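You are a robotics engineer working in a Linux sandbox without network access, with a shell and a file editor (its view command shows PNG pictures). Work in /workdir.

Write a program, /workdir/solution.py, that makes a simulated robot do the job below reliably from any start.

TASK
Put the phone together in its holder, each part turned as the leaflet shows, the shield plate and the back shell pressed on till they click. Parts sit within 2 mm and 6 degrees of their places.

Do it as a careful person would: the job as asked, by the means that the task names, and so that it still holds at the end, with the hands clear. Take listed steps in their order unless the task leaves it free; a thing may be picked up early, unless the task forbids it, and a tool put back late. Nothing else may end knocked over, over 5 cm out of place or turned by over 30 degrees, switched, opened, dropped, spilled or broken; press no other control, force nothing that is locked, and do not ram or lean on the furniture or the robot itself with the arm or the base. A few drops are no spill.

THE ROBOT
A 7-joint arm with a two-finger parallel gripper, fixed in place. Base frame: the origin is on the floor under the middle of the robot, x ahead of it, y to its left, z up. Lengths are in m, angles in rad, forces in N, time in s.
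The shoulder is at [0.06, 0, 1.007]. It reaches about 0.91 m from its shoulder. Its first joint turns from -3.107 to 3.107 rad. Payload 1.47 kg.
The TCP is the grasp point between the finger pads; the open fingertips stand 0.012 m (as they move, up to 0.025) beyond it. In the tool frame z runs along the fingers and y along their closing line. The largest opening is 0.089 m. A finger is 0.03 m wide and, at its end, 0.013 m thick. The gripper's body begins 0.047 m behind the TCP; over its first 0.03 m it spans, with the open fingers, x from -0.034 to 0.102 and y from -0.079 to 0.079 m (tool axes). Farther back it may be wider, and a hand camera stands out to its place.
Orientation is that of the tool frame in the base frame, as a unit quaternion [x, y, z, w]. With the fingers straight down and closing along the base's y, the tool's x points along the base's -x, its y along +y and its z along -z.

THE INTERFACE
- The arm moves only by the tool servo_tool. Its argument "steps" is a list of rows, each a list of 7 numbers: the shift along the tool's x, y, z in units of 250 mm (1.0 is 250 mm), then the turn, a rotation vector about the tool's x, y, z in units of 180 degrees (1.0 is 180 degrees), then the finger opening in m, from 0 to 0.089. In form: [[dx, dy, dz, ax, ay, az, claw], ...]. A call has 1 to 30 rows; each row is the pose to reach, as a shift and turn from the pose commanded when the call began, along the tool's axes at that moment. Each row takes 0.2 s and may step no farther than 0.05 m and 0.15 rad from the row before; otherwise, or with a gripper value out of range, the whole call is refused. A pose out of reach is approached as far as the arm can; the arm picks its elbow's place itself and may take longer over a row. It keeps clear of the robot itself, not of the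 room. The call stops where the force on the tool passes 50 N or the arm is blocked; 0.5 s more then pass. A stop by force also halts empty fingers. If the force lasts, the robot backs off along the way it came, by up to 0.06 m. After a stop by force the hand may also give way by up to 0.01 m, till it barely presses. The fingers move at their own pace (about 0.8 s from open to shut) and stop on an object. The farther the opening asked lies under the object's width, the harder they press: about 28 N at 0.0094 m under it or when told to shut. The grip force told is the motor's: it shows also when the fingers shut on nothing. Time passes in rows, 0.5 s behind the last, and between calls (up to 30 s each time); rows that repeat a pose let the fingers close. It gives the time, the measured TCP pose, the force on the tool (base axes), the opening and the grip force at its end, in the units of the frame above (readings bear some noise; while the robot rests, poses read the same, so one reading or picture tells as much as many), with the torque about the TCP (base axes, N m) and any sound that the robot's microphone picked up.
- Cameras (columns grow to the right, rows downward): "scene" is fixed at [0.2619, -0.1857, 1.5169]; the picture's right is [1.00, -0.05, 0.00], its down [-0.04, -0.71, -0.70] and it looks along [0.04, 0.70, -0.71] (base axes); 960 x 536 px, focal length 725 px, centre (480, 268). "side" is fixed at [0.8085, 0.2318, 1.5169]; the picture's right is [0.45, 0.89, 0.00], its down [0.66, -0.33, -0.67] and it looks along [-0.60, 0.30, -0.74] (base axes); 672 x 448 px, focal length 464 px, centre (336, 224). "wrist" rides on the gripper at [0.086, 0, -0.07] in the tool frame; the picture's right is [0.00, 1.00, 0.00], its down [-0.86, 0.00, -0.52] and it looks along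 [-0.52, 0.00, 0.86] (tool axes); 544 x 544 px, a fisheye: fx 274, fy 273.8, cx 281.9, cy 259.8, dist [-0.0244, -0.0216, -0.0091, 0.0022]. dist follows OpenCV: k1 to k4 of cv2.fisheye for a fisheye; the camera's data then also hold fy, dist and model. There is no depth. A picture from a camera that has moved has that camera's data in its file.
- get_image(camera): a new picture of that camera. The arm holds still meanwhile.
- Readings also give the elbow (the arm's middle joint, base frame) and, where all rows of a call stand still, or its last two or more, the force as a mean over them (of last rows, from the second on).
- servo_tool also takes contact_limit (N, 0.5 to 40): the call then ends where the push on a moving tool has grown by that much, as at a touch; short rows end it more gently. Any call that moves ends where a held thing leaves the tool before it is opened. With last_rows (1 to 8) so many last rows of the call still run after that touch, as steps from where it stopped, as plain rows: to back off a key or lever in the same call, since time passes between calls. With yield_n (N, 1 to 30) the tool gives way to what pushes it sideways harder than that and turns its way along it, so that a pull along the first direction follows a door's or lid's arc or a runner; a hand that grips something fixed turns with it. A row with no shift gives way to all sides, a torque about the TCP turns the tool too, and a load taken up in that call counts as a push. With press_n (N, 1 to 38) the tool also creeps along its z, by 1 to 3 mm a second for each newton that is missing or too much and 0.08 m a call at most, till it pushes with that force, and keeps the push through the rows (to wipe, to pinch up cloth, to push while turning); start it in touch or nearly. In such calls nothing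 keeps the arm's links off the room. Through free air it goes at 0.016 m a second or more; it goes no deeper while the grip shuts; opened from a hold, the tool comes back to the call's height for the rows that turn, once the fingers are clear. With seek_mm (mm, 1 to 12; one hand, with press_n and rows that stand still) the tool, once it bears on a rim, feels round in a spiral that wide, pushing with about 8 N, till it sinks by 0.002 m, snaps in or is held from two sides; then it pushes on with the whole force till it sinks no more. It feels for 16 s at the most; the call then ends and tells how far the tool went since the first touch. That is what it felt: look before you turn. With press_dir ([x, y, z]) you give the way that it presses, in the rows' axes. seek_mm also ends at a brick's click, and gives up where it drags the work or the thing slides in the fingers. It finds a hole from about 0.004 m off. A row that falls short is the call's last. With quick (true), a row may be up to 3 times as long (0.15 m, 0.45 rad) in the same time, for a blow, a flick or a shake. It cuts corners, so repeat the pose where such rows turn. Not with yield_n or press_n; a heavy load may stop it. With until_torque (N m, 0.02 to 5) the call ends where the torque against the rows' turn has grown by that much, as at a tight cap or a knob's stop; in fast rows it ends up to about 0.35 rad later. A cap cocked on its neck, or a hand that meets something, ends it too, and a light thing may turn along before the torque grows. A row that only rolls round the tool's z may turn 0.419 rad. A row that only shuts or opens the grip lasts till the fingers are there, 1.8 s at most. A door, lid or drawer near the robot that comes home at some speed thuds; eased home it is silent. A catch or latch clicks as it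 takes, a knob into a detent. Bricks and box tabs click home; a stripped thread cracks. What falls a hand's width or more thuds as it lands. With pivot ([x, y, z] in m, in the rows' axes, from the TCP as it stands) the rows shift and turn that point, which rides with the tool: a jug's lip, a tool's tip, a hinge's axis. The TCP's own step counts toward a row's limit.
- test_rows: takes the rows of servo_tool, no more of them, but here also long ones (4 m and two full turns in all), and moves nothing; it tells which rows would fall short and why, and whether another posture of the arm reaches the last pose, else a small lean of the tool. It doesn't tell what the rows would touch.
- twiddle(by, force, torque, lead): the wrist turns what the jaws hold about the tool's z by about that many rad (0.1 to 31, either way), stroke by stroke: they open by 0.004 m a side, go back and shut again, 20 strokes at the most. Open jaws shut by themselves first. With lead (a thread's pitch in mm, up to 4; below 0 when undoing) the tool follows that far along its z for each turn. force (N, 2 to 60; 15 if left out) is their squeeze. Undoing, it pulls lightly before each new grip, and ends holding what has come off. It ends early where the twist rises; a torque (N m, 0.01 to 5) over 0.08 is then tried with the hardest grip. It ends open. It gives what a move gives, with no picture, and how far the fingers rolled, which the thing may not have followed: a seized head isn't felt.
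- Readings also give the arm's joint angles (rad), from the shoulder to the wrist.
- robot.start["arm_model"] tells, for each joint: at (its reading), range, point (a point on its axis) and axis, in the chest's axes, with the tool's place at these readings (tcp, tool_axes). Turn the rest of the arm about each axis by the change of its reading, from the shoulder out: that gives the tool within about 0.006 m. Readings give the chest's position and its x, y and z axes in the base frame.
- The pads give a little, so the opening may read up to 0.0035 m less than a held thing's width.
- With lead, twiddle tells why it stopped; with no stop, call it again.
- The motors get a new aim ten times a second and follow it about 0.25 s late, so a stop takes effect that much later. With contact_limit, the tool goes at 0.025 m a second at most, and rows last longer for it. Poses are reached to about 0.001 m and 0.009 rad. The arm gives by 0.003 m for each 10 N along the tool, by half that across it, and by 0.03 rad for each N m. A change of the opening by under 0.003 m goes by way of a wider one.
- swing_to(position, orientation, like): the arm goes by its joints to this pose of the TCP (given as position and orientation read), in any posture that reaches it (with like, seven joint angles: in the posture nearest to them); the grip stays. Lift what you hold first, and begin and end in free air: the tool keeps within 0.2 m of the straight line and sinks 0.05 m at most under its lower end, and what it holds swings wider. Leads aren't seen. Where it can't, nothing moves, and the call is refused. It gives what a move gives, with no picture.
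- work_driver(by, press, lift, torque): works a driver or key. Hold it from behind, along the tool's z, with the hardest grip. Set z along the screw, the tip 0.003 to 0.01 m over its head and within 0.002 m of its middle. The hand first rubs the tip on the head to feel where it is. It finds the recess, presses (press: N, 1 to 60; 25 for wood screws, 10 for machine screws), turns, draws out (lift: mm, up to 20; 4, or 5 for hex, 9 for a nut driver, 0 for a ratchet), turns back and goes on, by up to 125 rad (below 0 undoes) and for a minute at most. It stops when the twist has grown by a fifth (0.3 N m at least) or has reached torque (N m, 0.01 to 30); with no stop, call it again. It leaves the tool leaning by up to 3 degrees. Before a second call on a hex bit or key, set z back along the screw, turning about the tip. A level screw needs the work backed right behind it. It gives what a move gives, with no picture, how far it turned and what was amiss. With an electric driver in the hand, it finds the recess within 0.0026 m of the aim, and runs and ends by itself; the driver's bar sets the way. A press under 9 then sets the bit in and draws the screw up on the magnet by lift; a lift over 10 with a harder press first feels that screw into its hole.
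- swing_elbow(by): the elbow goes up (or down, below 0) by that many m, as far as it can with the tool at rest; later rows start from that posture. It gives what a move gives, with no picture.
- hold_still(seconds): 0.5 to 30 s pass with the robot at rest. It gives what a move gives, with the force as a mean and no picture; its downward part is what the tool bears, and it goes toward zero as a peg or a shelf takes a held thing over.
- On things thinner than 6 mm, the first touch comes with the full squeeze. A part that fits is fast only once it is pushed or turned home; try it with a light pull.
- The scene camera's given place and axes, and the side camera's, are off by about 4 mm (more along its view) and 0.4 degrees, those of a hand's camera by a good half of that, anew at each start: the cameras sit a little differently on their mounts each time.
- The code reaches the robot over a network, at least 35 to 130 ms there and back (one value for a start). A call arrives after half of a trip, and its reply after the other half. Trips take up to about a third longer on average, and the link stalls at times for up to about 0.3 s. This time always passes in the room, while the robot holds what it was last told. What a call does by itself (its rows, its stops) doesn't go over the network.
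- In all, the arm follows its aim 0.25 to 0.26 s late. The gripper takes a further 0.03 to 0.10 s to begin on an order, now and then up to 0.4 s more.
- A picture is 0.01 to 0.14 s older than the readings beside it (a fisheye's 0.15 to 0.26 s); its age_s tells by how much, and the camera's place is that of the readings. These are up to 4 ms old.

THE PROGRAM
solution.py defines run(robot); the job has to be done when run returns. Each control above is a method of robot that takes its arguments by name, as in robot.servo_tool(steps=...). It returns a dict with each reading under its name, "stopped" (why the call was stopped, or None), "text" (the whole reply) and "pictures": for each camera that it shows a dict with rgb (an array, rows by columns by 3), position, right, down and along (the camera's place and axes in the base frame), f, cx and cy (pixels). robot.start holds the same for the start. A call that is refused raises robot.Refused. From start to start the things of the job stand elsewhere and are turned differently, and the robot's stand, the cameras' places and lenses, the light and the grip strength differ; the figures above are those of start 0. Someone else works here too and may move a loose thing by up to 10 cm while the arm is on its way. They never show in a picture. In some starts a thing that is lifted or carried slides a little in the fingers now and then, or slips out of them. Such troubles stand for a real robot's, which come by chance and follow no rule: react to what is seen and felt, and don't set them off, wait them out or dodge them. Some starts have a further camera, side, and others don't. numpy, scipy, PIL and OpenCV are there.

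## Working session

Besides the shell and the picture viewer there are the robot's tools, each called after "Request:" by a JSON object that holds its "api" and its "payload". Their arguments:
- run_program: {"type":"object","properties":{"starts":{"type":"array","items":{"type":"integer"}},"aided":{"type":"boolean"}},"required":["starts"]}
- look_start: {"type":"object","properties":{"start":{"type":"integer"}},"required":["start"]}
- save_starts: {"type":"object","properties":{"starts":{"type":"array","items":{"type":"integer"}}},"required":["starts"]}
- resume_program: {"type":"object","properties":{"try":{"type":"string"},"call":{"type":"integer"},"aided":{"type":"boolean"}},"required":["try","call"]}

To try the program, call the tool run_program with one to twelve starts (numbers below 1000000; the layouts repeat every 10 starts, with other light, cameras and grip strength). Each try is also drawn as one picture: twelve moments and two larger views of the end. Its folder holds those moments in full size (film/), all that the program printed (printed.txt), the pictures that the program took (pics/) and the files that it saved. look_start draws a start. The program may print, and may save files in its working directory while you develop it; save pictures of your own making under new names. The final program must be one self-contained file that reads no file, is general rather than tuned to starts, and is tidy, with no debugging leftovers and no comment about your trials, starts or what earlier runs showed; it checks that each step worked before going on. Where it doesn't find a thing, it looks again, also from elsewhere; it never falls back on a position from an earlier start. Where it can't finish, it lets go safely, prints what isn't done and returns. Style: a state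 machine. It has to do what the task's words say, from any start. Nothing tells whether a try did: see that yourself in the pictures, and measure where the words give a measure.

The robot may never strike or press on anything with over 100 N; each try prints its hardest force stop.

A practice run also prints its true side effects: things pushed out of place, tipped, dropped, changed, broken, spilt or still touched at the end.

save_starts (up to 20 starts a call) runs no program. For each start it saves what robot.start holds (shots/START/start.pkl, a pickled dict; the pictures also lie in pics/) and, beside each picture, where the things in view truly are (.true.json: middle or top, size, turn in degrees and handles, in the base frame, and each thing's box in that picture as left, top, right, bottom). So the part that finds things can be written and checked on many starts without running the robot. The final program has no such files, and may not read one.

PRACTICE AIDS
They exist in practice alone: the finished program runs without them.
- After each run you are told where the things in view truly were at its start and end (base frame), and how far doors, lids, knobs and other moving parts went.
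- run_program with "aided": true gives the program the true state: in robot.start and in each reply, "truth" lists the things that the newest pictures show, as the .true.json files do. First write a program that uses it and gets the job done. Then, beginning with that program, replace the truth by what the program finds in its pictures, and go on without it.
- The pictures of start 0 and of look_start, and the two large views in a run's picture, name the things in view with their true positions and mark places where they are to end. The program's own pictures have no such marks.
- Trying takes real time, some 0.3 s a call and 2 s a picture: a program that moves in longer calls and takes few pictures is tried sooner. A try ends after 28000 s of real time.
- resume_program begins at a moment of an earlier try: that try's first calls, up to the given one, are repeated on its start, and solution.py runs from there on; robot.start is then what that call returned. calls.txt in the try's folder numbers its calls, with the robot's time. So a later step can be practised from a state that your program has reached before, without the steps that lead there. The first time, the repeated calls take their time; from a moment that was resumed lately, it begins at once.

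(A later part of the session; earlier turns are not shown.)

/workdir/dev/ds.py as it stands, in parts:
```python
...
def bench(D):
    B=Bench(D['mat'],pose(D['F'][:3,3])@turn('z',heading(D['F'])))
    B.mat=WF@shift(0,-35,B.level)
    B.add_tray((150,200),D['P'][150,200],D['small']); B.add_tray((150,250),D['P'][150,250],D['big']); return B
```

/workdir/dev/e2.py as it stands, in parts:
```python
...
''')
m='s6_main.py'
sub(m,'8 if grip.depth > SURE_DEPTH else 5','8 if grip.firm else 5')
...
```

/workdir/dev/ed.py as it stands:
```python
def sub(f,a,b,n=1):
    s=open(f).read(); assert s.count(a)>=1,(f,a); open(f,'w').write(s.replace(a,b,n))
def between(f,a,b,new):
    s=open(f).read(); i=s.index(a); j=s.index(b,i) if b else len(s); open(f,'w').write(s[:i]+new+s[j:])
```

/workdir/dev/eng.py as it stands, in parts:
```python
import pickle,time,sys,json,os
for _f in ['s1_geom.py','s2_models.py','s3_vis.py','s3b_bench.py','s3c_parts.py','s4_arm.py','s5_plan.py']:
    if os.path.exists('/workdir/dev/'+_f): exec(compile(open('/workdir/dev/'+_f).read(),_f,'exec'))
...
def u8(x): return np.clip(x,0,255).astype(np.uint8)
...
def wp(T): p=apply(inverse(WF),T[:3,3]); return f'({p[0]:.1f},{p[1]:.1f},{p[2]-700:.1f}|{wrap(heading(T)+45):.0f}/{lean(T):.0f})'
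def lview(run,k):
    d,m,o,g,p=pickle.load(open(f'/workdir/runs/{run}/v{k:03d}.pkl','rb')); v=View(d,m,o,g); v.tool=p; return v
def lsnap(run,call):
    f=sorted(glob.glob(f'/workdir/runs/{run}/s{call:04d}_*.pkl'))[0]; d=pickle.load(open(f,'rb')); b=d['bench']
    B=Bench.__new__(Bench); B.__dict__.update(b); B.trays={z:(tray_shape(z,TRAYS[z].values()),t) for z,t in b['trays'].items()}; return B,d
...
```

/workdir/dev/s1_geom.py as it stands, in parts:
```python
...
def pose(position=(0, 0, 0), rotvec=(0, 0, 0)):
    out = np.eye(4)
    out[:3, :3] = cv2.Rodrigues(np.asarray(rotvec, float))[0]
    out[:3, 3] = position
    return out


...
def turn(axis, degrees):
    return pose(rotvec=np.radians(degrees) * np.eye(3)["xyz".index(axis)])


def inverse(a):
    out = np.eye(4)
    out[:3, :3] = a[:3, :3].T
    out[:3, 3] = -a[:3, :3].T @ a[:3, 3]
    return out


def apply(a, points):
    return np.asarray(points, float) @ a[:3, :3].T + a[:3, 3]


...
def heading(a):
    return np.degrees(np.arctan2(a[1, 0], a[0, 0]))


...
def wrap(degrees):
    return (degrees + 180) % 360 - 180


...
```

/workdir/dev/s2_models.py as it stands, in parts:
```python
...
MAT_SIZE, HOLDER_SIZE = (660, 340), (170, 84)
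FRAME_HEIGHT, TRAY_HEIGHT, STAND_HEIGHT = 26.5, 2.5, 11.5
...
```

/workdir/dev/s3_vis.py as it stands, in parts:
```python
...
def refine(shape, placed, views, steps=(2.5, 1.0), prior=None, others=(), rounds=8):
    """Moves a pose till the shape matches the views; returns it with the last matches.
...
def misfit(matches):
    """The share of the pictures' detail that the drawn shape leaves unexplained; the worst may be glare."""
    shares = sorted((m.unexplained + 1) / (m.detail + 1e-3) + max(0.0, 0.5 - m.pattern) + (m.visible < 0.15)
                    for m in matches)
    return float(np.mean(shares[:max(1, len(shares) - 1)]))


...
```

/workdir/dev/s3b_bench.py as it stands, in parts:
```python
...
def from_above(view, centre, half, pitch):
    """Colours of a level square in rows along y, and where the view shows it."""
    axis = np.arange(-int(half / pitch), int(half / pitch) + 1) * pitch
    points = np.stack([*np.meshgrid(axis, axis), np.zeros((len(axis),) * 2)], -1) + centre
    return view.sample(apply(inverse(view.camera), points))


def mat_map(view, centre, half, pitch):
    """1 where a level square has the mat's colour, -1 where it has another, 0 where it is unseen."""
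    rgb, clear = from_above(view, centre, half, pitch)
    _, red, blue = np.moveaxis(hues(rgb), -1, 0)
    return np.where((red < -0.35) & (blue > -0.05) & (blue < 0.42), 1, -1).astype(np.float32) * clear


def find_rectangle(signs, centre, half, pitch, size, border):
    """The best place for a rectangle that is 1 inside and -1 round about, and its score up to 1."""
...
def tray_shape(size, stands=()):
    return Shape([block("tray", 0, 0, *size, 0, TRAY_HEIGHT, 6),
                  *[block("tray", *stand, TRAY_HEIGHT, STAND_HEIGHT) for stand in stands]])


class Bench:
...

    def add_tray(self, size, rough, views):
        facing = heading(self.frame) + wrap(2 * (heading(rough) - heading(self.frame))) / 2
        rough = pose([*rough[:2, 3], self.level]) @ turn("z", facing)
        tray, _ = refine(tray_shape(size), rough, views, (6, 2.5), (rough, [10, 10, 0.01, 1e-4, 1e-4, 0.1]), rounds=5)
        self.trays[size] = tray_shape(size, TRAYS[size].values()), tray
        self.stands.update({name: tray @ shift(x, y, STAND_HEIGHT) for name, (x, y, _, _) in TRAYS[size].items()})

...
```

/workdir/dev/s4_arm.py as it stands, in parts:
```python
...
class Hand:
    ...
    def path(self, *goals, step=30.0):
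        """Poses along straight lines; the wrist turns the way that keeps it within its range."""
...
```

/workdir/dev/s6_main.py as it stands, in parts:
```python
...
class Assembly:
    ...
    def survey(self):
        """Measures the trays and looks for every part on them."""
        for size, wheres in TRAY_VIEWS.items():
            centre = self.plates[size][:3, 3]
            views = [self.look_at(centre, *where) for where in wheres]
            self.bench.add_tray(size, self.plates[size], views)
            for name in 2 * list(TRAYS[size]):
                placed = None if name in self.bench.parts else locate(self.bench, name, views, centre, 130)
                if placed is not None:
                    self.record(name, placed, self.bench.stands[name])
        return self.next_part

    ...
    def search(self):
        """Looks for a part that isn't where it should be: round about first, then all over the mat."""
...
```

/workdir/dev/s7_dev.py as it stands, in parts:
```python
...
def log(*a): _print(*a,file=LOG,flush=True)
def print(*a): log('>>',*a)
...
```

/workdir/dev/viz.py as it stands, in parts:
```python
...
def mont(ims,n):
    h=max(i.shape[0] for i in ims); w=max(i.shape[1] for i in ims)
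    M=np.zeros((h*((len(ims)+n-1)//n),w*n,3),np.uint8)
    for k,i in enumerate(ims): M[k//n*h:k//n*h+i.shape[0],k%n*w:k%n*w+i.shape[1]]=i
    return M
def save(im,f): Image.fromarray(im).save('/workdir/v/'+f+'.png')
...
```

```bash
cd /workdir/dev; export OMP_NUM_THREADS=1; cat > t_tray.py <<'EOF'
from eng import *
import re
for d in sorted(glob.glob('/workdir/runs/0[34]*_start*')):
    run=d.split('/')[-1]
    fs=sorted(glob.glob(d+'/s*_next_part.pkl'))
    if not fs: continue
    try: B,s=lsnap(run,int(re.findall(r's(\d+)_next',fs[0])[0]))
    except Exception as e: continue
    if s.get('plates') is None: continue
    print(run,' '.join(wp(s['plates'][z])+'>'+wp(B.trays[z][1]) for z in B.trays), wp(B.frame))
EOF
python t_tray.py | tail -62; cat viz.py | head -30
```

```text
035_start100 (205.8,-31.8,45.0|-180/0)>(205.9,-29.8,42.0|0/0) (-203.6,-25.5,45.0|-180/0)>(-206.2,-25.6,42.0|-0/0) (-0.1,-0.3,68.5|-0/0)
035_start103 (195.9,-29.0,50.0|-180/0)>(204.4,-30.2,42.0|-0/0) (-202.9,-24.7,50.0|-180/0)>(-208.1,-25.1,42.0|0/0) (-0.3,-0.3,68.5|0/0)
035_start104 (205.8,-31.8,45.0|-180/0)>(205.3,-29.7,42.2|0/0) (-207.9,-25.5,45.0|-180/0)>(-209.0,-26.4,42.2|0/0) (0.2,0.1,68.7|0/0)
035_start42 (206.5,-28.3,40.0|-180/0)>(205.6,-29.7,42.0|1/0) (-205.1,-24.0,40.0|-180/0)>(-202.1,-22.8,42.0|0/0) (-0.2,-0.3,68.5|0/0)
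036_start100 (203.6,-33.9,45.0|-180/0)>(204.1,-30.0,41.7|-0/0) (-203.6,-25.5,45.0|-180/0)>(-206.4,-25.5,41.7|-0/0) (-0.1,-0.3,68.2|0/0)
036_start101 (211.4,-30.4,35.0|-180/0)>(205.9,-30.1,41.9|1/0) (-210.7,-24.0,35.0|-180/0)>(-205.4,-26.8,41.9|0/0) (-0.1,-0.2,68.4|0/0)
036_start103 (195.9,-29.0,50.0|-180/0)>(204.5,-30.3,41.9|0/0) (-202.9,-24.7,50.0|-180/0)>(-207.9,-25.0,41.9|0/0) (-0.3,-0.3,68.4|0/0)
036_start104 (205.8,-31.8,45.0|-180/0)>(205.2,-29.7,42.2|0/0) (-207.9,-25.5,45.0|-180/0)>(-209.0,-26.4,42.2|0/0) (0.2,0.1,68.7|0/0)
036_start105 (207.2,-30.4,40.0|-180/0)>(204.3,-30.3,42.3|-0/0) (-206.5,-24.0,40.0|-180/0)>(-205.0,-24.7,42.3|-0/0) (-0.0,-0.5,68.8|-0/0)
036_start106 (202.2,-31.1,45.0|-180/0)>(205.2,-30.6,41.8|0/0) (-207.2,-24.7,45.0|-180/0)>(-209.6,-25.7,41.8|-0/0) (-0.1,-0.6,68.3|0/0)
037_start110 (-210.7,-24.0,35.0|-180/0)>(-204.2,-25.1,42.3|0/0) (209.3,-32.5,35.0|-180/0)>(206.4,-29.9,42.3|0/0) (0.0,-0.4,68.8|0/0)
037_start111 (-201.5,-27.6,50.0|-180/0)>(-204.4,-25.4,42.6|-0/0) (203.6,-33.9,50.0|-180/0)>(205.2,-29.6,42.6|0/0) (-0.1,-0.1,69.1|-0/0)
037_start113 (-210.7,-28.3,40.0|-180/0)>(-204.8,-25.6,42.1|0/0) (207.2,-34.6,40.0|-180/0)>(206.3,-30.1,42.1|0/0) (0.0,-0.3,68.6|0/0)
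037_start114 (-207.2,-27.6,40.0|-180/0)>(-205.3,-26.0,42.1|0/0) (206.5,-33.9,40.0|-180/0)>(205.6,-30.3,42.1|0/0) (-0.0,-0.6,68.6|0/0)
037_start115 (-211.4,-26.2,35.0|-180/0)>(-204.6,-25.5,42.0|-0/0) (212.8,-34.6,35.0|-180/0)>(204.3,-29.9,42.0|-0/0) (-0.1,-0.2,68.5|0/0)
037_start117 (-202.9,-29.0,45.0|-180/0)>(-204.6,-26.2,42.0|-0/0) (200.1,-33.2,45.0|-180/0)>(204.4,-30.3,42.0|0/0) (-0.1,-0.5,68.5|0/0)
037_start118 (-203.6,-29.7,45.0|-180/0)>(-204.8,-25.8,42.4|0/0) (205.8,-31.8,45.0|-180/0)>(204.4,-30.3,42.4|0/0) (-0.1,-0.4,68.9|0/0)
037_start119 (-201.5,-23.3,50.0|-180/0)>(-204.4,-25.0,42.0|-0/0) (201.5,-31.8,50.0|-180/0)>(205.1,-30.1,42.0|0/0) (-0.2,-0.3,68.5|0/0)
037_start2 (-199.4,-29.7,45.0|-180/0)>(-204.8,-25.8,42.2|0/0) (203.6,-33.9,45.0|-180/0)>(205.1,-29.7,42.2|0/0) (-0.1,-0.5,68.7|0/0)
037_start6 (-210.7,-28.3,35.0|-180/0)>(-204.9,-26.0,42.1|-0/0) (213.5,-32.5,35.0|-180/0)>(204.5,-30.5,42.1|0/0) (-0.1,-0.6,68.6|0/0)
042_start120 (-210.0,-27.6,35.0|-180/0)>(-204.8,-25.4,41.7|0/0) (212.1,-38.2,35.0|-180/0)>(204.4,-29.8,41.7|-0/0) (0.1,-0.3,68.2|0/0)
042_start121 (-207.9,-21.2,40.0|-180/0)>(-205.4,-24.4,41.8|0/0) (207.9,-29.7,40.0|-180/0)>(206.1,-29.9,41.9|0/0) (0.1,-0.3,68.4|0/0)
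042_start122 (-207.2,-26.2,35.0|-180/0)>(-205.3,-25.3,41.9|0/0) (212.8,-30.4,35.0|-180/0)>(204.5,-29.8,41.9|-0/0) (-0.1,-0.4,68.4|0/0)
042_start123 (-207.9,-25.5,45.0|-180/0)>(-205.1,-25.0,41.8|0/0) (207.9,-33.9,45.0|-180/0)>(206.7,-30.0,41.8|0/0) (0.3,-0.3,68.3|-0/0)
042_start124 (-203.6,-25.5,50.0|-180/0)>(-204.1,-25.9,41.9|0/0) (205.8,-27.6,50.0|-180/0)>(204.7,-30.1,41.9|-0/0) (0.0,-0.4,68.4|0/0)
042_start125 (-201.5,-27.6,45.0|-180/0)>(-204.1,-25.7,42.2|-0/0) (201.5,-31.8,45.0|-180/0)>(205.3,-29.9,42.2|0/0) (0.1,-0.3,68.7|-0/0)
042_start126 (-201.5,-27.6,45.0|-180/0)>(-204.2,-26.0,42.2|0/0) (205.8,-31.8,45.0|-180/0)>(206.2,-30.4,42.2|0/0) (0.1,-0.4,68.7|0/0)
042_start127 (-205.8,-23.3,45.0|-180/0)>(-205.2,-24.9,42.2|0/0) (207.9,-29.7,45.0|-180/0)>(205.8,-29.5,42.2|0/0) (-0.2,-0.1,68.7|0/0)
042_start128 (-212.1,-25.5,40.0|-180/0)>(-204.8,-25.5,41.2|0/0) (201.5,-31.8,40.0|-180/0)>(205.3,-30.5,41.2|0/0) (-0.1,-0.4,67.7|0/0)
042_start129 (-207.9,-25.5,40.0|-180/0)>(-205.3,-25.4,42.1|0/0) (207.9,-33.9,40.0|-180/0)>(205.7,-30.5,42.1|0/0) (-0.2,-0.5,68.6|0/0)
043_start131 (-204.4,-26.2,50.0|-180/0)>(-204.5,-26.2,42.3|-0/0) (200.8,-28.3,50.0|-180/0)>(205.2,-30.2,42.3|0/0) (-0.2,-0.4,68.8|0/0)
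043_start132 (-200.8,-26.9,50.0|-180/0)>(-204.6,-25.8,41.9|-0/0) (198.0,-31.1,50.0|-180/0)>(205.4,-29.9,41.9|0/0) (-0.3,-0.3,68.4|0/0)
043_start135 (-210.7,-24.0,35.0|-180/0)>(-204.5,-25.2,42.0|0/0) (211.4,-34.6,35.0|-180/0)>(205.3,-30.4,42.1|0/0) (0.1,-0.2,68.6|0/0)
043_start137 (-205.8,-27.6,40.0|-180/0)>(-205.6,-26.4,41.6|0/0) (205.8,-31.8,40.0|-180/0)>(206.1,-30.4,41.6|0/0) (-0.0,-0.7,68.1|0/0)
045_start140 (-201.5,-26.2,50.0|-180/0)>(-204.7,-25.6,41.9|-0/0) (199.4,-32.5,50.0|-180/0)>(204.1,-30.0,41.9|-0/0) (-0.1,-0.4,68.4|0/0)
045_start141 (-198.0,-28.3,50.0|-180/0)>(-205.4,-25.9,42.1|0/0) (198.7,-30.4,50.0|-180/0)>(206.4,-30.0,42.1|0/0) (0.2,-0.3,68.6|0/0)
045_start142 (-201.5,-23.3,50.0|-180/0)>(-204.3,-25.0,41.7|0/0) (205.8,-27.6,50.0|-180/0)>(204.7,-29.7,41.7|-0/0) (-0.1,-0.2,68.2|0/0)
045_start143 (-211.4,-26.2,35.0|-180/0)>(-204.7,-25.6,42.0|-0/0) (210.7,-36.8,35.0|-180/0)>(204.6,-32.4,42.0|-0/0) (-0.2,-0.2,68.5|-0/0)
045_start144 (-205.8,-23.3,50.0|-180/0)>(-205.1,-25.1,42.1|1/0) (197.3,-27.6,50.0|-180/0)>(205.7,-30.4,42.1|1/0) (0.1,-0.6,68.6|0/0)
045_start145 (-199.4,-29.7,50.0|-180/0)>(-204.8,-26.1,42.0|-0/0) (199.4,-33.9,50.0|-180/0)>(204.1,-31.0,42.0|-0/0) (-0.3,-0.6,68.5|0/0)
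045_start146 (-204.4,-26.2,50.0|-180/0)>(-204.5,-25.8,42.2|0/0) (202.9,-30.4,50.0|-180/0)>(205.5,-30.4,42.2|0/0) (0.0,-0.4,68.7|0/0)
045_start147 (-199.4,-25.5,50.0|-180/0)>(-204.3,-25.7,42.2|-0/0) (201.5,-31.8,50.0|-180/0)>(205.0,-30.1,42.2|0/0) (0.1,-0.4,68.7|-0/0)
045_start148 (-207.2,-21.9,40.0|-180/0)>(-205.2,-24.5,41.9|0/0) (206.5,-28.3,40.0|-180/0)>(204.8,-29.9,41.9|-0/0) (-0.1,-0.2,68.4|-0/0)
045_start149 (-210.0,-23.3,35.0|-180/0)>(-205.0,-25.2,42.2|0/0) (205.8,-31.8,35.0|-180/0)>(204.5,-30.0,42.2|0/0) (-0.0,-0.4,68.7|0/0)
046_start150 (-205.8,-24.7,40.0|-180/0)>(-204.9,-25.9,41.9|-0/0) (205.8,-29.0,40.0|-180/0)>(205.8,-30.3,41.9|0/0) (-0.2,-0.6,68.4|0/0)
046_start151 (-209.3,-24.0,40.0|-180/0)>(-205.5,-24.7,42.2|0/0) (206.5,-28.3,40.0|-180/0)>(206.2,-29.8,42.2|0/0) (-0.0,-0.3,68.7|0/0)
046_start153 (-205.8,-27.6,45.0|-180/0)>(-205.3,-25.4,41.6|0/0) (203.6,-33.9,45.0|-180/0)>(204.6,-30.2,41.6|-0/0) (-0.2,-0.3,68.1|-0/0)
046_start155 (-201.5,-27.6,45.0|-180/0)>(-204.3,-25.9,42.2|-0/0) (203.6,-29.7,45.0|-180/0)>(205.8,-29.8,42.2|1/0) (-0.1,-0.3,68.7|0/0)
046_start157 (-207.9,-25.5,45.0|-180/0)>(-205.1,-25.1,42.2|0/0) (207.9,-33.9,45.0|-180/0)>(206.0,-29.9,42.2|0/0) (0.0,-0.4,68.7|-0/0)
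046_start158 (-205.1,-24.0,40.0|-180/0)>(-204.9,-24.8,42.5|0/0) (206.5,-28.3,40.0|-180/0)>(205.1,-29.8,42.5|-0/0) (-0.0,-0.4,69.0|-0/0)
048_start160 (-208.6,-21.9,40.0|-180/0)>(-205.5,-24.8,41.8|0/0) (209.3,-32.5,40.0|-180/0)>(206.3,-29.7,41.8|0/0) (-0.0,-0.2,68.3|-0/0)
048_start163 (-219.2,-24.0,35.0|-180/0)>(-218.6,-25.5,41.8|-0/0) (213.5,-36.8,35.0|-180/0)>(203.9,-30.5,41.8|-0/0) (0.0,-0.5,68.3|0/0)
048_start165 (-204.4,-29.0,40.0|-180/0)>(-204.4,-25.9,41.6|-0/0) (202.9,-33.2,40.0|-180/0)>(205.5,-30.1,41.6|1/0) (0.0,-0.5,68.1|0/0)
048_start166 (-209.3,-24.0,35.0|-180/0)>(-205.5,-25.1,42.2|0/0) (208.6,-26.2,35.0|-180/0)>(206.1,-30.1,42.2|0/0) (-0.0,-0.5,68.7|0/0)
import numpy as np, cv2, pickle, json
from PIL import Image
O=np.array([0.283,0.467,0.0]); U=np.array([1,-1,0])/2**.5; V=np.array([1,1,0])/2**.5; Z=np.array([0,0,1.])
def W(u,v,z): return O+u*U+v*V+z*Z
def load(f,cam='wrist'):
    if f.endswith('.pkl'):
        d=pickle.load(open(f,'rb')); p=d['pictures']; return p[cam] if cam in p else list(p.values())[0]
    d=json.load(open(f[:-4]+'.json')); d={k:(np.array(v) if isinstance(v,list) else v) for k,v in d.items()}
    d['rgb']=np.array(Image.open(f).convert('RGB')); return d
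def project(c,P):
    d=P-c['position']; x=d@c['right']; y=d@c['down']; z=d@c['along']
    if c.get('model')=='fisheye':
        r=np.hypot(x,y)+1e-12; t=np.arctan2(r,z); k=c['dist']; t2=t*t
        td=t*(1+t2*(k[0]+t2*(k[1]+t2*(k[2]+t2*k[3]))))
        return np.stack([c['cx']+c['f']*td*x/r, c['cy']+c['fy']*td*y/r],-1)
    return np.stack([c['cx']+c['f']*x/z,c['cy']+c['f']*y/z],-1)
def ortho(c,o,ex,ey,x0,x1,y0,y1,res,interp=cv2.INTER_CUBIC):
    xs=np.arange(x0,x1,res)+res/2; ys=np.arange(y1,y0,-res)-res/2
    P=o+xs[None,:,None]*ex+ys[:,None,None]*ey
    m=project(c,P).astype(np.float32)
    return cv2.remap(c['rgb'],m[...,0]-0.5,m[...,1]-0.5,interp)
def grid(im,x0,x1,y0,y1,res,step=0.01):
    im=im.copy()
    for x in np.arange(np.ceil(x0/step)*step,x1,step):
        px=int(round((x-x0)/res)); cv2.line(im,(px,0),(px,8),(255,255,0),1); cv2.line(im,(px,im.shape[0]-8),(px,im.shape[0]),(255,255,0),1); cv2.putText(im,f'{x*1000:.0f}',(px-10,22),0,0.4,(255,255,0),1)
    for y in np.arange(np.ceil(y0/step)*step,y1,step):
        py=int(round((y1-y)/res)); cv2.line(im,(0,py),(8,py),(255,255,0),1); cv2.line(im,(im.shape[1]-8,py),(im.shape[1],py),(255,255,0),1); cv2.putText(im,f'{y*1000:.0f}',(10,py+4),0,0.4,(255,255,0),1)
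    return im
def mont(ims,n):
    h=max(i.shape[0] for i in ims); w=max(i.shape[1] for i in ims)
```

```bash
cd /workdir/dev; export OMP_NUM_THREADS=1; cat > t_tray2.py <<'EOF'
from eng import *
import re
NOM={(150,200):(-205,-25),(150,250):(205,-30)}
runs_=[d.split('/')[-1] for d in sorted(glob.glob('/workdir/runs/04[2-8]*_start*'))]
E=[];H=[]
for run in runs_:
    d='/workdir/runs/'+run
    fs=sorted(glob.glob(d+'/s*_next_part.pkl'))
    if not fs or not os.path.exists(d+'/log.txt'): continue
    m=re.search(r'survey .* pic (\d+)',open(d+'/log.txt').read())
    if not m: continue
    k=int(m.group(1)); B,s=lsnap(run,int(re.findall(r's(\d+)_next',fs[0])[0]))
    out=[]
    for size,ks in (((150,200),range(k,k+4)),((150,250),range(k+4,k+7))):
        views=[lview(run,j) for j in ks]; t=time.time()
        centre=np.array([*s['plates'][size][:2,3],B.level+TRAY_HEIGHT/2])
        signs=-np.sign(sum(mat_map(v,centre,200,2) for v in views))
        score,rough=find_rectangle(signs,centre,200,2,size,12)
        facing = heading(B.frame) + wrap(2 * (heading(rough) - heading(B.frame))) / 2
        r = pose([*rough[:2, 3], B.level]) @ turn("z", facing)
        tray,ms=refine(tray_shape(size), r, views, (4,2), (r, [10, 10, 0.01, 1e-4, 1e-4, 0.1]), rounds=5)
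        e=lambda T: np.array([*(apply(inverse(B.frame),T[:3,3])[:2]-NOM[size]),wrap(2*(heading(T)-heading(B.frame)))/2])
        out.append(f'{score:.2f} {e(r)} > {e(tray)} q{misfit(ms):.2f} old {e(B.trays[size][1])}'); E.append([*e(r),*e(tray),*e(B.trays[size][1])])
    H.append(apply(inverse(B.frame),s['plates'][HOLDER_SIZE][:3,3]))
    if run[:3] in('048','045'): print(run,*out,f'{time.time()-t:.1f}s')
E=np.array(E); print(E[::2].mean(0),E[::2].std(0),np.abs(E[::2]).max(0),sep='\n'); print(E[1::2].mean(0),E[1::2].std(0),np.abs(E[1::2]).max(0),sep='\n'); H=np.array(H); print(H.mean(0),H.std(0),H.min(0),H.max(0))
EOF
python t_tray2.py
```

```text
045_start140 0.92 [-0.66  0.81 -0.04] > [-0.    0.12  0.04] q0.71 old [ 0.37 -0.03 -0.13] 0.86 [ 0.16  0.57 -0.04] > [0.19 0.38 0.05] q0.87 old [-0.78  0.25 -0.21] 1.9s
045_start141 0.95 [-0.33 -1.14 -0.12] > [-0.51 -0.02  0.09] q0.74 old [-0.7  -0.19  0.12] 0.86 [ 0.49  0.86 -0.12] > [ 0.89 -0.09  0.16] q0.90 old [ 1.15 -0.11  0.23] 2.1s
045_start142 0.92 [ 0.75 -0.97 -0.  ] > [ 0.42 -0.34 -0.01] q0.68 old [0.82 0.23 0.12] 0.90 [-0.55  1.17 -0.  ] > [-0.08  0.25 -0.29] q0.88 old [-0.25  0.47 -0.35] 2.1s
045_start143 0.93 [-0.55 -1.17  0.05] > [-0.14 -0.33  0.07] q0.75 old [ 0.51 -0.61 -0.1 ] 0.82 [ 0.28 -0.73  0.05] > [0.61 0.61 0.11] q0.90 old [-0.16 -2.06  0.05] 2.1s
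045_start144 0.95 [ 0.46  1.88 -0.28] > [ 0.59  1.02 -0.21] q0.74 old [-0.29  1.53  0.28] 0.83 [ 0.55 -0.8  -0.28] > [ 0.56 -0.8   0.26] q0.90 old [ 0.45 -0.82  0.27] 2.1s
045_start145 0.93 [ 0.15 -0.77 -0.13] > [ 0.13  0.12 -0.06] q0.69 old [ 0.4  -0.04 -0.2 ] 0.84 [ 0.26 -0.96 -0.13] > [ 0.04 -0.83  0.02] q0.89 old [-0.72 -0.85 -0.26] 1.1s
045_start146 0.92 [ 0.56 -0.2  -0.15] > [ 0.23  0.35 -0.1 ] q0.69 old [ 0.42  0.16 -0.13] 0.84 [-0.75 -1.92 -0.15] > [-0.16 -0.4  -0.03] q0.88 old [ 0.41 -0.48  0.22] 2.0s
045_start147 0.95 [-0.08 -0.37  0.1 ] > [ 0.05 -0.33  0.12] q0.71 old [ 0.67 -0.57  0.01] 0.85 [-0.65 -1.01  0.1 ] > [-0.37  0.75  0.  ] q0.88 old [-0.02  0.69  0.29] 1.9s
045_start148 0.94 [0.76 0.31 0.05] > [0.62 0.13 0.13] q0.72 old [-0.05  0.53  0.06] 0.85 [0.18 0.73 0.05] > [-0.19  0.56 -0.11] q0.90 old [-0.11  0.57 -0.06] 1.9s
045_start149 0.93 [ 0.58 -0.15 -0.16] > [ 0.22  0.6  -0.08] q0.73 old [-0.03  0.84  0.22] 0.87 [-0.73 -0.54 -0.16] > [-0.24 -0.04  0.04] q0.89 old [-0.56 -0.11 -0.09] 2.3s
048_start160 0.95 [ 0.69 -1.15  0.04] > [ 0.38 -0.61 -0.13] q0.74 old [-0.42  0.18  0.12] 0.86 [ 0.11 -0.8   0.04] > [0.95 0.76 0.13] q0.90 old [1.37 0.64 0.11] 1.8s
048_start163 0.95 [-0.07 -1.35 -0.01] > [-0.    0.1   0.12] q0.75 old [-13.61  -0.02  -0.04] 0.83 [ 0.05 -0.64 -0.01] > [-0.8   0.21 -0.08] q0.93 old [-1.09 -0.04 -0.08] 2.3s
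048_start165 0.96 [ 0.51  0.17 -0.24] > [ 0.41  0.57 -0.31] q0.76 old [ 0.51  0.44 -0.42] 0.82 [-0.79  0.64 -0.24] > [-0.35 -0.43 -0.03] q0.89 old [ 0.39 -0.51  0.28] 2.2s
048_start166 0.95 [-0.11  0.6  -0.16] > [-0.04  0.48 -0.15] q0.71 old [-0.55  0.94  0.13] 0.85 [-0.71 -0.46 -0.16] > [-0.43 -0.08 -0.05] q0.91 old [ 1.05 -0.11  0.22] 2.2s
[ 0.04  0.1  -0.08  0.11  0.24 -0.02 -0.27  0.22 -0.  ]
[0.48 0.89 0.1  0.31 0.39 0.11 2.37 0.55 0.15]
[ 0.84  1.88  0.28  0.71  1.08  0.31 13.61  1.53  0.42]
[-0.03  0.44 -0.08  0.01  0.28  0.01  0.33 -0.06  0.09]
[0.48 2.26 0.1  0.49 1.21 0.14 0.69 0.58 0.21]
[0.79 7.77 0.28 1.01 6.63 0.38 1.45 2.06 0.44]
[  0.04   0.3  -25.54] [1.59 1.99 5.54] [ -4.29  -3.62 -33.69] [  2.98   4.88 -18.24]
```

```bash
cd /workdir/dev; export OMP_NUM_THREADS=1; cat > t_tray3.py <<'EOF'
from eng import *
import re
NOM={(150,200):(-205,-25),(150,250):(205,-30)}
runs_=[d.split('/')[-1] for d in sorted(glob.glob('/workdir/runs/04[2-8]*_start*'))]
ims=[]
for run in runs_:
    d='/workdir/runs/'+run
    fs=sorted(glob.glob(d+'/s*_next_part.pkl'))
    if not fs or not os.path.exists(d+'/log.txt'): continue
    m=re.search(r'survey .* pic (\d+)',open(d+'/log.txt').read())
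    if not m: continue
    k=int(m.group(1)); B,s=lsnap(run,int(re.findall(r's(\d+)_next',fs[0])[0]))
    for size,ks in (((150,250),range(k+4,k+7)),):
        views=[lview(run,j) for j in ks]; t=time.time()
        centre=np.array([*s['plates'][size][:2,3],B.level+TRAY_HEIGHT/2])
        signs=-np.sign(sum(mat_map(v,centre,200,2) for v in views))
        score,rough=find_rectangle(signs,centre,200,2,size,12)
        e=apply(inverse(B.frame),rough[:3,3])[:2]-NOM[size]
        if abs(e).max()>2.2 or run=='048_start163':
            print(run,score,e); ims.append(np.repeat(u8(signs[::-1,:,None]*100+128),3,2).repeat(2,0).repeat(2,1)); ims.append(u8(from_above(views[1],centre,200,1)[0][::-1]))
save(mont(ims[:8],4),'tr')
EOF
python t_tray3.py; tail -8 viz.py
```

```text
042_start121 0.8318276405334473 [-0.07  5.94]
042_start123 0.8326878547668457 [-0.22  7.77]
042_start124 0.8124738931655884 [0.65 5.  ]
046_start151 0.830071210861206 [0.04 5.92]
048_start163 0.8274675607681274 [ 0.05 -0.64]
    return im
def mont(ims,n):
    h=max(i.shape[0] for i in ims); w=max(i.shape[1] for i in ims)
    M=np.zeros((h*((len(ims)+n-1)//n),w*n,3),np.uint8)
    for k,i in enumerate(ims): M[k//n*h:k//n*h+i.shape[0],k%n*w:k%n*w+i.shape[1]]=i
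    return M
def save(im,f): Image.fromarray(im).save('/workdir/v/'+f+'.png')
def gam(im,g=0.6): return (255*(im/255.)**g).astype(np.uint8)
```

View /workdir/v/tr.png

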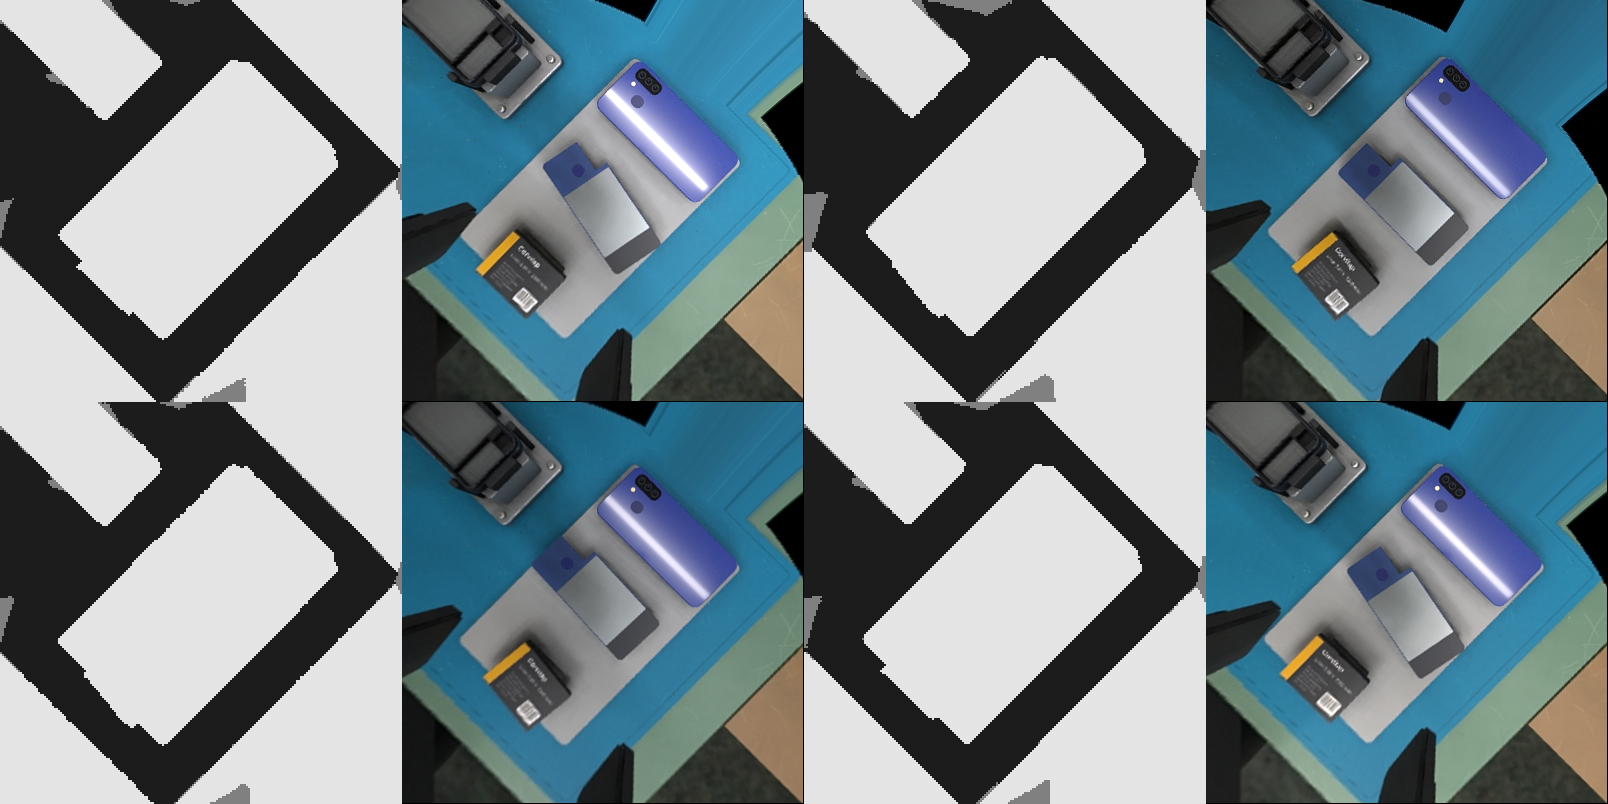

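```bash
cd /workdir/dev; export OMP_NUM_THREADS=1; sed -i 's/signs=-np.sign(sum(mat_map(v,centre,200,2) for v in views))/maps=np.array([mat_map(v,centre,200,2) for v in views]); signs=np.where((maps>0).any(0),-1,(maps<0).any(0)).astype(np.float32)/; s/if run\[:3\] in(.048.,.045.): print/if 0: print/; s/views, (4,2)/views, (5,2.5)/' t_tray2.py; python t_tray2.py
```

```text
[-0.04  0.35 -0.08  0.09  0.31 -0.03 -0.27  0.22 -0.  ]
[0.48 0.83 0.1  0.39 0.42 0.17 2.37 0.55 0.15]
[ 0.76  1.88  0.28  0.93  1.32  0.41 13.61  1.53  0.42]
[ 0.01 -0.1  -0.08 -0.18  0.06 -0.06  0.33 -0.06  0.09]
[0.48 0.71 0.1  0.6  0.45 0.18 0.69 0.58 0.21]
[0.79 1.17 0.28 1.26 0.94 0.4  1.45 2.06 0.44]
[  0.04   0.3  -25.54] [1.59 1.99 5.54] [ -4.29  -3.62 -33.69] [  2.98   4.88 -18.24]
```

```bash
cd /workdir/dev; export OMP_NUM_THREADS=1; cat > e1.py <<'EOF'
from ed import *
between('s3b_bench.py','    def add_tray(self','        self.trays[size] =','''    def add_tray(self, size, near, views):
        """Measures a tray. Things on it seem to stick out, so the mat is wherever any view shows it."""
        centre = np.array([*near[:2], self.level + TRAY_HEIGHT / 2])
        maps = np.array([mat_map(view, centre, 200, 2) for view in views])
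        signs = np.where((maps > 0).any(0), -1, (maps < 0).any(0)).astype(np.float32)
        rough = find_rectangle(signs, centre, 200, 2, size, 12)[1]
        facing = heading(self.frame) + wrap(2 * (heading(rough) - heading(self.frame))) / 2
        rough = pose([*rough[:2, 3], self.level]) @ turn("z", facing)
        tray, _ = refine(tray_shape(size), rough, views, (5, 2.5), (rough, [10, 10, 0.01, 1e-4, 1e-4, 0.1]), rounds=5)
''')
sub('s6_main.py','self.bench.add_tray(size, self.plates[size], views)','self.bench.add_tray(size, centre, views)')
EOF
cat ed.py; python e1.py; sed -n '/def add_tray/,/def seat/p' s3b_bench.py
awk '/======== JOB/,0' ../runs/048_start160/log.txt | awk '/next_part sim/,0' | cut -c1-150 | head -70
```

```text
def sub(f,a,b,n=1):
    s=open(f).read(); assert s.count(a)>=1,(f,a); open(f,'w').write(s.replace(a,b,n))
def between(f,a,b,new):
    s=open(f).read(); i=s.index(a); j=s.index(b,i) if b else len(s); open(f,'w').write(s[:i]+new+s[j:])
    def add_tray(self, size, near, views):
        """Measures a tray. Things on it seem to stick out, so the mat is wherever any view shows it."""
        centre = np.array([*near[:2], self.level + TRAY_HEIGHT / 2])
        maps = np.array([mat_map(view, centre, 200, 2) for view in views])
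        signs = np.where((maps > 0).any(0), -1, (maps < 0).any(0)).astype(np.float32)
        rough = find_rectangle(signs, centre, 200, 2, size, 12)[1]
        facing = heading(self.frame) + wrap(2 * (heading(rough) - heading(self.frame))) / 2
        rough = pose([*rough[:2, 3], self.level]) @ turn("z", facing)
        tray, _ = refine(tray_shape(size), rough, views, (5, 2.5), (rough, [10, 10, 0.01, 1e-4, 1e-4, 0.1]), rounds=5)
        self.trays[size] = tray_shape(size, TRAYS[size].values()), tray
        self.stands.update({name: tray @ shift(x, y, STAND_HEIGHT) for name, (x, y, _, _) in TRAYS[size].items()})

    def seat(self, name):
next_part sim carrier call 698 pic 108 t1296
inspect sim carrier call 698 pic 108 t1296
    fit 2 (-165.2,-99.9,54.2|-13/28) q1.12 [  0.02  -0.28   0.89 -17.6   21.96  -8.99]
    locate sim carrier None
search sim carrier call 705 pic 110 t1309
    locate sim carrier (-96.0,-136.0,43.3|-135/178)
inspect sim carrier call 715 pic 114 t1332
    fit 3 (-95.9,-136.0,43.2|-135/178) q0.21 [-0.06 -0.04  0.59  2.42 -0.42  0.13]
pick sim carrier call 725 pic 117 t1354
    plan f135 t-30 r-0 a4 d2.3 o7 > (-95.9,-136.0,41.8|-75/0)
    fit 1 (-97.0,-135.1,43.8|-135/180) q0.24 [ 0.1   1.38 -0.    0.08  0.   -0.07]
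    settle True [ 0.01 -0.28 -0.29  0.27  0.    0.25] [-0.6  0.6  0.6] 2s
    push True (-104.5,-128.0,71.3|135/150) 746.4 [ 0.1 -1.5  4.6]
    grip 11.7 -> 12.1 1.2N tip 746.3 [-1.7 -0.5  4.9]
back_off sim carrier call 736 pic 118 t1373
    grip 18.1 -> 17.7 0.1N tip 746.3 [0.9 0.  1.2]
inspect sim carrier call 738 pic 118 t1376
    fit 3 (-96.1,-136.4,43.4|-134/178) q0.19 [ 0.4  -0.15  0.48  2.43 -0.29 -0.63]
pick sim carrier call 750 pic 121 t1398
    plan None
shove sim carrier call 750 pic 121 t1398
    rub 2.5 True (-97.0,-137.5,68.8|90/180) 744.2 [-0.9 -1.2  4.7]
    rub 2.5 True (-92.9,-122.2,69.0|90/180) 744.4 [-0.3 -0.1  2.4]
inspect sim carrier call 759 pic 121 t1422
    fit 3 (-91.8,-120.8,43.1|-135/178) q0.19 [-0.19 -0.01  0.71  2.29 -0.38  0.41]
pick sim carrier call 771 pic 124 t1445
    plan f135 t-30 r-0 a4 d2.3 o7 > (-91.8,-120.9,41.8|150/0)
    fit 1 (-92.8,-120.1,43.8|-134/180) q0.28 [ 0.26  1.26 -0.    0.08  0.   -0.19]
    settle True [-0.14 -0.39 -0.2   0.19  0.31  0.33] [1.3 0.1 2.2] 2s
    push True (-100.2,-113.1,71.3|135/150) 746.4 [ 0.3 -2.4  4.4]
    STOP stopped in row 4: the held thing left the tool; the commanded pose is now the measured one (-102.0,-114.4,71.2|135/150) [ 0.7 -1.   1. ] [ 1.
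    grip 11.7 -> 11.7 0.0N tip 746.2 [ 0.7 -1.   1. ]
back_off sim carrier call 782 pic 125 t1462
    grip 17.7 -> 17.2 0.1N tip 746.2 [ 0.3 -0.5  1.1]
inspect sim carrier call 784 pic 125 t1465
    fit 3 (-91.0,-123.1,42.9|-132/177) q0.20 [ 1.06 -2.18  0.91  2.69 -0.59 -2.31]
pick sim carrier call 796 pic 128 t1487
    plan None
shove sim carrier call 796 pic 128 t1487
    rub 2.5 True (-91.1,-122.1,68.9|90/180) 744.3 [-1.  -0.9  2.4]
    rub 2.5 True (-86.1,-107.1,69.1|90/180) 744.5 [0.5 1.  1.3]
inspect sim carrier call 805 pic 128 t1511
    fit 3 (-87.1,-107.4,43.1|-133/177) q0.20 [-0.04  0.42  0.7   2.52  1.82  0.42]
pick sim carrier call 817 pic 131 t1533
    plan f137 t-30 r-0 a4 d2.3 o7 > (-87.1,-107.4,41.8|150/0)
    fit 1 (-88.3,-106.7,43.8|-133/180) q0.24 [ 0.29  1.38 -0.01  0.11  0.   -0.22]
    settle True [-0.53  0.55 -0.09  0.03  0.08  0.05] [-0.4 -1.4  5.5] 4s
    push True (-94.8,-99.5,71.4|137/150) 746.5 [-0.6 -1.6  3.8]
    grip 11.7 -> 12.8 3.0N tip 746.5 [ 0.5 -0.9  7.4]
back_off sim carrier call 831 pic 132 t1554
    grip 18.8 -> 18.3 0.0N tip 746.5 [ 0.  -0.1  0.5]
inspect sim carrier call 833 pic 132 t1556
    fit 3 (-85.9,-106.5,43.3|-133/178) q0.19 [-1.51 -0.21  0.53  2.37 -0.55  0.64]
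pick sim carrier call 845 pic 135 t1578
    plan None
shove sim carrier call 845 pic 135 t1578
    rub 2.5 True (-85.1,-106.7,69.1|90/180) 744.5 [0.1 0.6 2.8]
    rub 2.5 True (-81.2,-90.9,69.0|90/180) 744.4 [-0.6 -0.2  2.5]
inspect sim carrier call 854 pic 135 t1604
    fit 3 (-82.3,-90.5,43.3|-133/178) q0.18 [ 0.06  0.78  0.54  2.33  0.25 -0.12]
pick sim carrier call 866 pic 138 t1626
    plan f137 t-30 r-0 a4 d2.3 o7 > (-82.3,-90.5,41.8|150/0)
    fit 1 (-83.3,-90.0,43.8|-133/180) q0.26 [ 0.3   1.12 -0.01  0.11  0.    0.02]
    settle True [-0.19  0.56 -0.17 -0.08 -0.18 -0.17] [-0.2 -1.3  0.2] 5s
    push True (-91.1,-81.2,71.3|137/150) 746.4 [ 0.9 -1.7  3.2]
    grip 11.7 -> 11.7 0.9N tip 746.3 [-0.5  0.   5.6]
back_off sim carrier call 882 pic 139 t1649
    grip 17.7 -> 17.3 0.1N tip 746.3 [-0.8 -0.1  0. ]
inspect sim carrier call 884 pic 139 t1652
    fit 3 (-81.8,-90.4,43.7|-134/177) q0.18 [-0.42 -0.23  0.13  2.53  0.27  0.41]
```

```bash
cd /workdir/dev; cut -c1-150 ../runs/048_start166/log.txt | awk '/next_part coin/{c++} c<1' | tail -22;  awk '/======== JOB/,0' ../runs/048_start166/log.txt | cut -c1-150 | head -32
```

```text
    fit 2 (-207.8,-15.7,44.8|10/2) q0.23 [ 0.13 -0.2   0.1  -1.7  -0.11  0.1 ]
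pick camera block call 57 pic 19 t137
    plan f-170 t-30 r-0 a6 d5.9 o7 > (-206.4,-14.2,44.7|-150/0)
    fit 1 (-207.5,-15.4,44.7|10/0) q0.17 [ 0.34  0.09  0.   -0.01 -0.03 -0.14]
    settle False [-0.3   0.17 -0.44  0.03 -0.02  0.31] [0.9 0.4 1.4] 7s
    grip 6.3 -> 11.9 13.8N tip 749.2 [-0.7 -1.4  2.9]
set_down camera block call 72 pic 20 t157
    settle True [-0.25  0.1  -0.03 -0.02 -0.21 -0.  ] [0.6 0.1 2.6] 0s
    grip 16.9 -> 16.8 0.1N tip 742.6 [-1.2 -1.   2.9]
inspect camera block call 78 pic 20 t169
    fit 3 (-209.2,-16.2,58.2|77/89) q0.54 [  5.85  -0.47  -0.     1.8  -10.51   0.8 ]
pick camera block call 89 pic 23 t190
    plan f-152 t-25 r-1 a-8 d16.0 o7 > (-206.0,-12.3,44.7|60/0)
    fit 1 (-209.6,-16.4,57.8|52/89) q0.25 [ 0.39 -0.   -0.41 -0.07 -0.01 -0.4 ]
    settle True [-0.14 -0.39 -0.19  0.13  0.09 -0.05] [-0.3  0.3  0.5] 0s
    grip 3.3 -> 11.8 16.1N tip 749.0 [-0.9 -1.8  2.7]
set_down camera block call 98 pic 24 t215
    settle True [ 0.2  -0.18  0.08  0.   -0.05  0.11] [ 0.7 -0.8 -0.4] 0s
    grip 16.8 -> 16.9 0.0N tip 744.1 [ 0.8 -0.2  0.3]
inspect camera block call 105 pic 24 t234
    fit 3 (-206.8,-13.6,51.5|60/173) q0.42 [-1.62  0.17  4.29  6.34 -0.91 -0.21]
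pick camera block call 116 pic 27 t255
======== JOB
survey camera block call 313 pic 55 t620
    locate logic board (-250.4,39.4,53.8|0/0)
    locate camera block None
    locate port board (-250.0,-33.7,53.9|-0/1)
    locate loudspeaker (-182.6,35.5,49.3|5/28)
    locate coin motor None
    locate sim carrier (-206.2,-67.0,46.3|-43/177)
    locate camera block None
    locate coin motor None
    locate back shell (204.7,61.7,53.2|-0/2)
    locate shield plate (214.4,-26.0,53.8|2/1)
    locate pouch cell (199.6,-118.8,53.9|3/0)
next_part camera block call 338 pic 62 t695
inspect camera block call 338 pic 62 t695
    fit 2 (-167.9,38.9,52.4|-2/27) q1.47 [-2.17 -1.07 -1.29 -2.65 27.02 -1.57]
    locate camera block None
search camera block call 344 pic 64 t715
    locate camera block None
search camera block call 354 pic 68 t742
    locate camera block None
search camera block call 364 pic 72 t774
    locate camera block None
search camera block call 374 pic 76 t808
    locate camera block None
next_part coin motor call 383 pic 80 t839
inspect coin motor call 383 pic 80 t839
    fit 2 (-250.2,-100.7,50.1|16/8) q1.27 [-0.27 -0.24 -3.57  1.67  8.23 15.88]
    locate coin motor None
search coin motor call 390 pic 82 t870
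    locate coin motor (-280.8,-155.8,46.0|-78/163)
inspect coin motor call 401 pic 86 t896
```

```bash
cd /workdir/runs; for s in 140 141 142 143 144 145 146 147 148 149; do echo -n "$s: "; awk '/^survey/{f=1} /^next_part/{f=0} f&&/locate/{print $2,$NF}' 045_start$s/log.txt | sed 's/\([a-z]\{3\}\)[a-z]* /\1/' | tr '\n' ' '; echo; done
```

```text
140: log(-234.8,36.4,52.1|-4/25) cam(-162.7,29.6,50.0|-1/92) por(-244.8,-33.6,53.9|11/1) lou(-176.2,-19.5,50.1|-21/37) coi(-197.5,-70.1,44.9|17/6) sim(-182.8,-110.7,45.1|2/2) bac(204.8,62.2,52.1|-0/3) shi(205.4,-26.5,53.3|1/0) pou(204.6,-122.4,53.3|0/0) 
141: log(-247.0,34.4,53.8|2/0) cam(-205.0,-20.9,44.4|-178/4) por(-249.6,-33.3,53.9|-0/1) lou(-164.6,-33.3,53.6|0/0) coi(-207.9,-75.1,44.4|55/11) sim(-154.5,-95.8,49.6|7/38) bac(205.1,62.2,52.7|0/2) shi(210.3,-29.2,53.9|-11/0) pou(202.5,-126.0,53.9|1/0) 
142: log(-250.2,39.9,53.5|0/0) cam(-203.8,-11.3,43.9|-28/4) por(-250.1,-33.2,53.4|-0/1) lou(-164.9,-33.3,53.1|0/0) coi(-211.3,-55.9,44.4|-169/15) sim(-215.0,-104.9,44.4|-2/2) bac(211.0,57.7,52.9|0/1) shi(198.0,-28.3,53.0|-8/1) pou(209.3,-120.3,53.1|-3/0) 
143: log(-228.8,29.3,50.6|-19/20) camNone por(-250.1,-33.2,54.1|-0/0) lou(-176.6,-48.4,50.2|37/35) coi(-237.1,-82.8,45.0|8/13) sim(-165.4,-100.8,53.8|-0/1) bac(205.0,62.2,52.9|-0/2) shi(204.8,-31.9,53.6|-0/1) pou(209.2,-124.8,53.5|-5/0) 
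144: log(-250.3,39.3,53.4|0/1) cam(-202.8,36.7,43.9|-11/2) por(-249.7,-33.9,53.9|0/1) lou(-178.8,-20.5,49.1|-2/30) coi(-166.1,33.6,47.8|-18/62) sim(-212.2,-73.6,44.8|-4/2) bac(204.7,62.0,52.3|0/2) shi(195.1,-22.9,53.4|-2/1) pou(210.9,-126.8,53.6|-6/0) 
145: log(-236.4,38.2,52.6|1/28) cam(-162.8,10.5,44.3|-174/1) por(-249.6,-36.8,53.9|5/1) lou(-178.4,-33.7,49.3|0/32) coi(-210.8,-80.8,44.7|-95/6) sim(-165.0,-101.3,53.6|0/1) bac(199.5,62.3,53.0|-2/2) shi(206.4,-39.0,53.9|3/1) pou(204.8,-122.9,53.8|0/0) 
146: log(-250.3,39.6,54.0|0/0) cam(-207.9,-14.9,44.4|10/4) por(-249.9,-33.4,54.1|0/0) lou(-182.5,35.7,49.1|5/27) coi(-249.9,-100.4,54.1|82/8) sim(-212.6,-75.0,45.0|-7/2) bac(204.8,61.7,53.4|-0/1) shi(214.4,-25.9,53.7|2/1) pou(199.5,-118.8,53.6|3/0) 
147: log(-250.7,28.2,53.7|6/0) cam(-199.7,26.6,44.6|-177/3) por(-249.8,-33.4,53.9|-1/0) lou(-164.0,-32.2,54.0|4/0) coi(-243.9,-92.0,45.3|117/12) sim(-205.4,-83.9,45.2|-18/1) bac(205.2,62.0,52.1|-0/3) shi(202.0,-34.9,53.8|7/1) pou(204.6,-122.6,53.7|-0/0) 
148: log(-253.1,30.7,53.8|-4/0) cam(-204.3,13.0,44.2|-22/4) por(-248.0,-33.4,53.7|0/0) lou(-158.5,-35.8,53.5|-5/0) coi(-242.7,-74.6,44.7|97/11) sim(-183.3,-96.0,44.7|18/2) bac(195.4,61.1,53.2|1/1) shi(207.3,-22.2,53.2|-1/1) pou(209.6,-121.4,52.9|-5/0) 
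149: log(-223.8,28.0,49.8|1/16) cam(-159.9,52.1,45.3|178/2) por(-250.5,-39.4,54.2|-1/1) lou(-165.6,-32.4,54.2|11/1) coi(-206.1,-41.2,45.4|99/9) sim(-209.8,-87.3,45.4|21/1) bac(204.7,61.8,52.9|-0/2) shi(201.4,-26.1,53.7|-2/0) pou(209.3,-119.0,53.7|5/0) 
```

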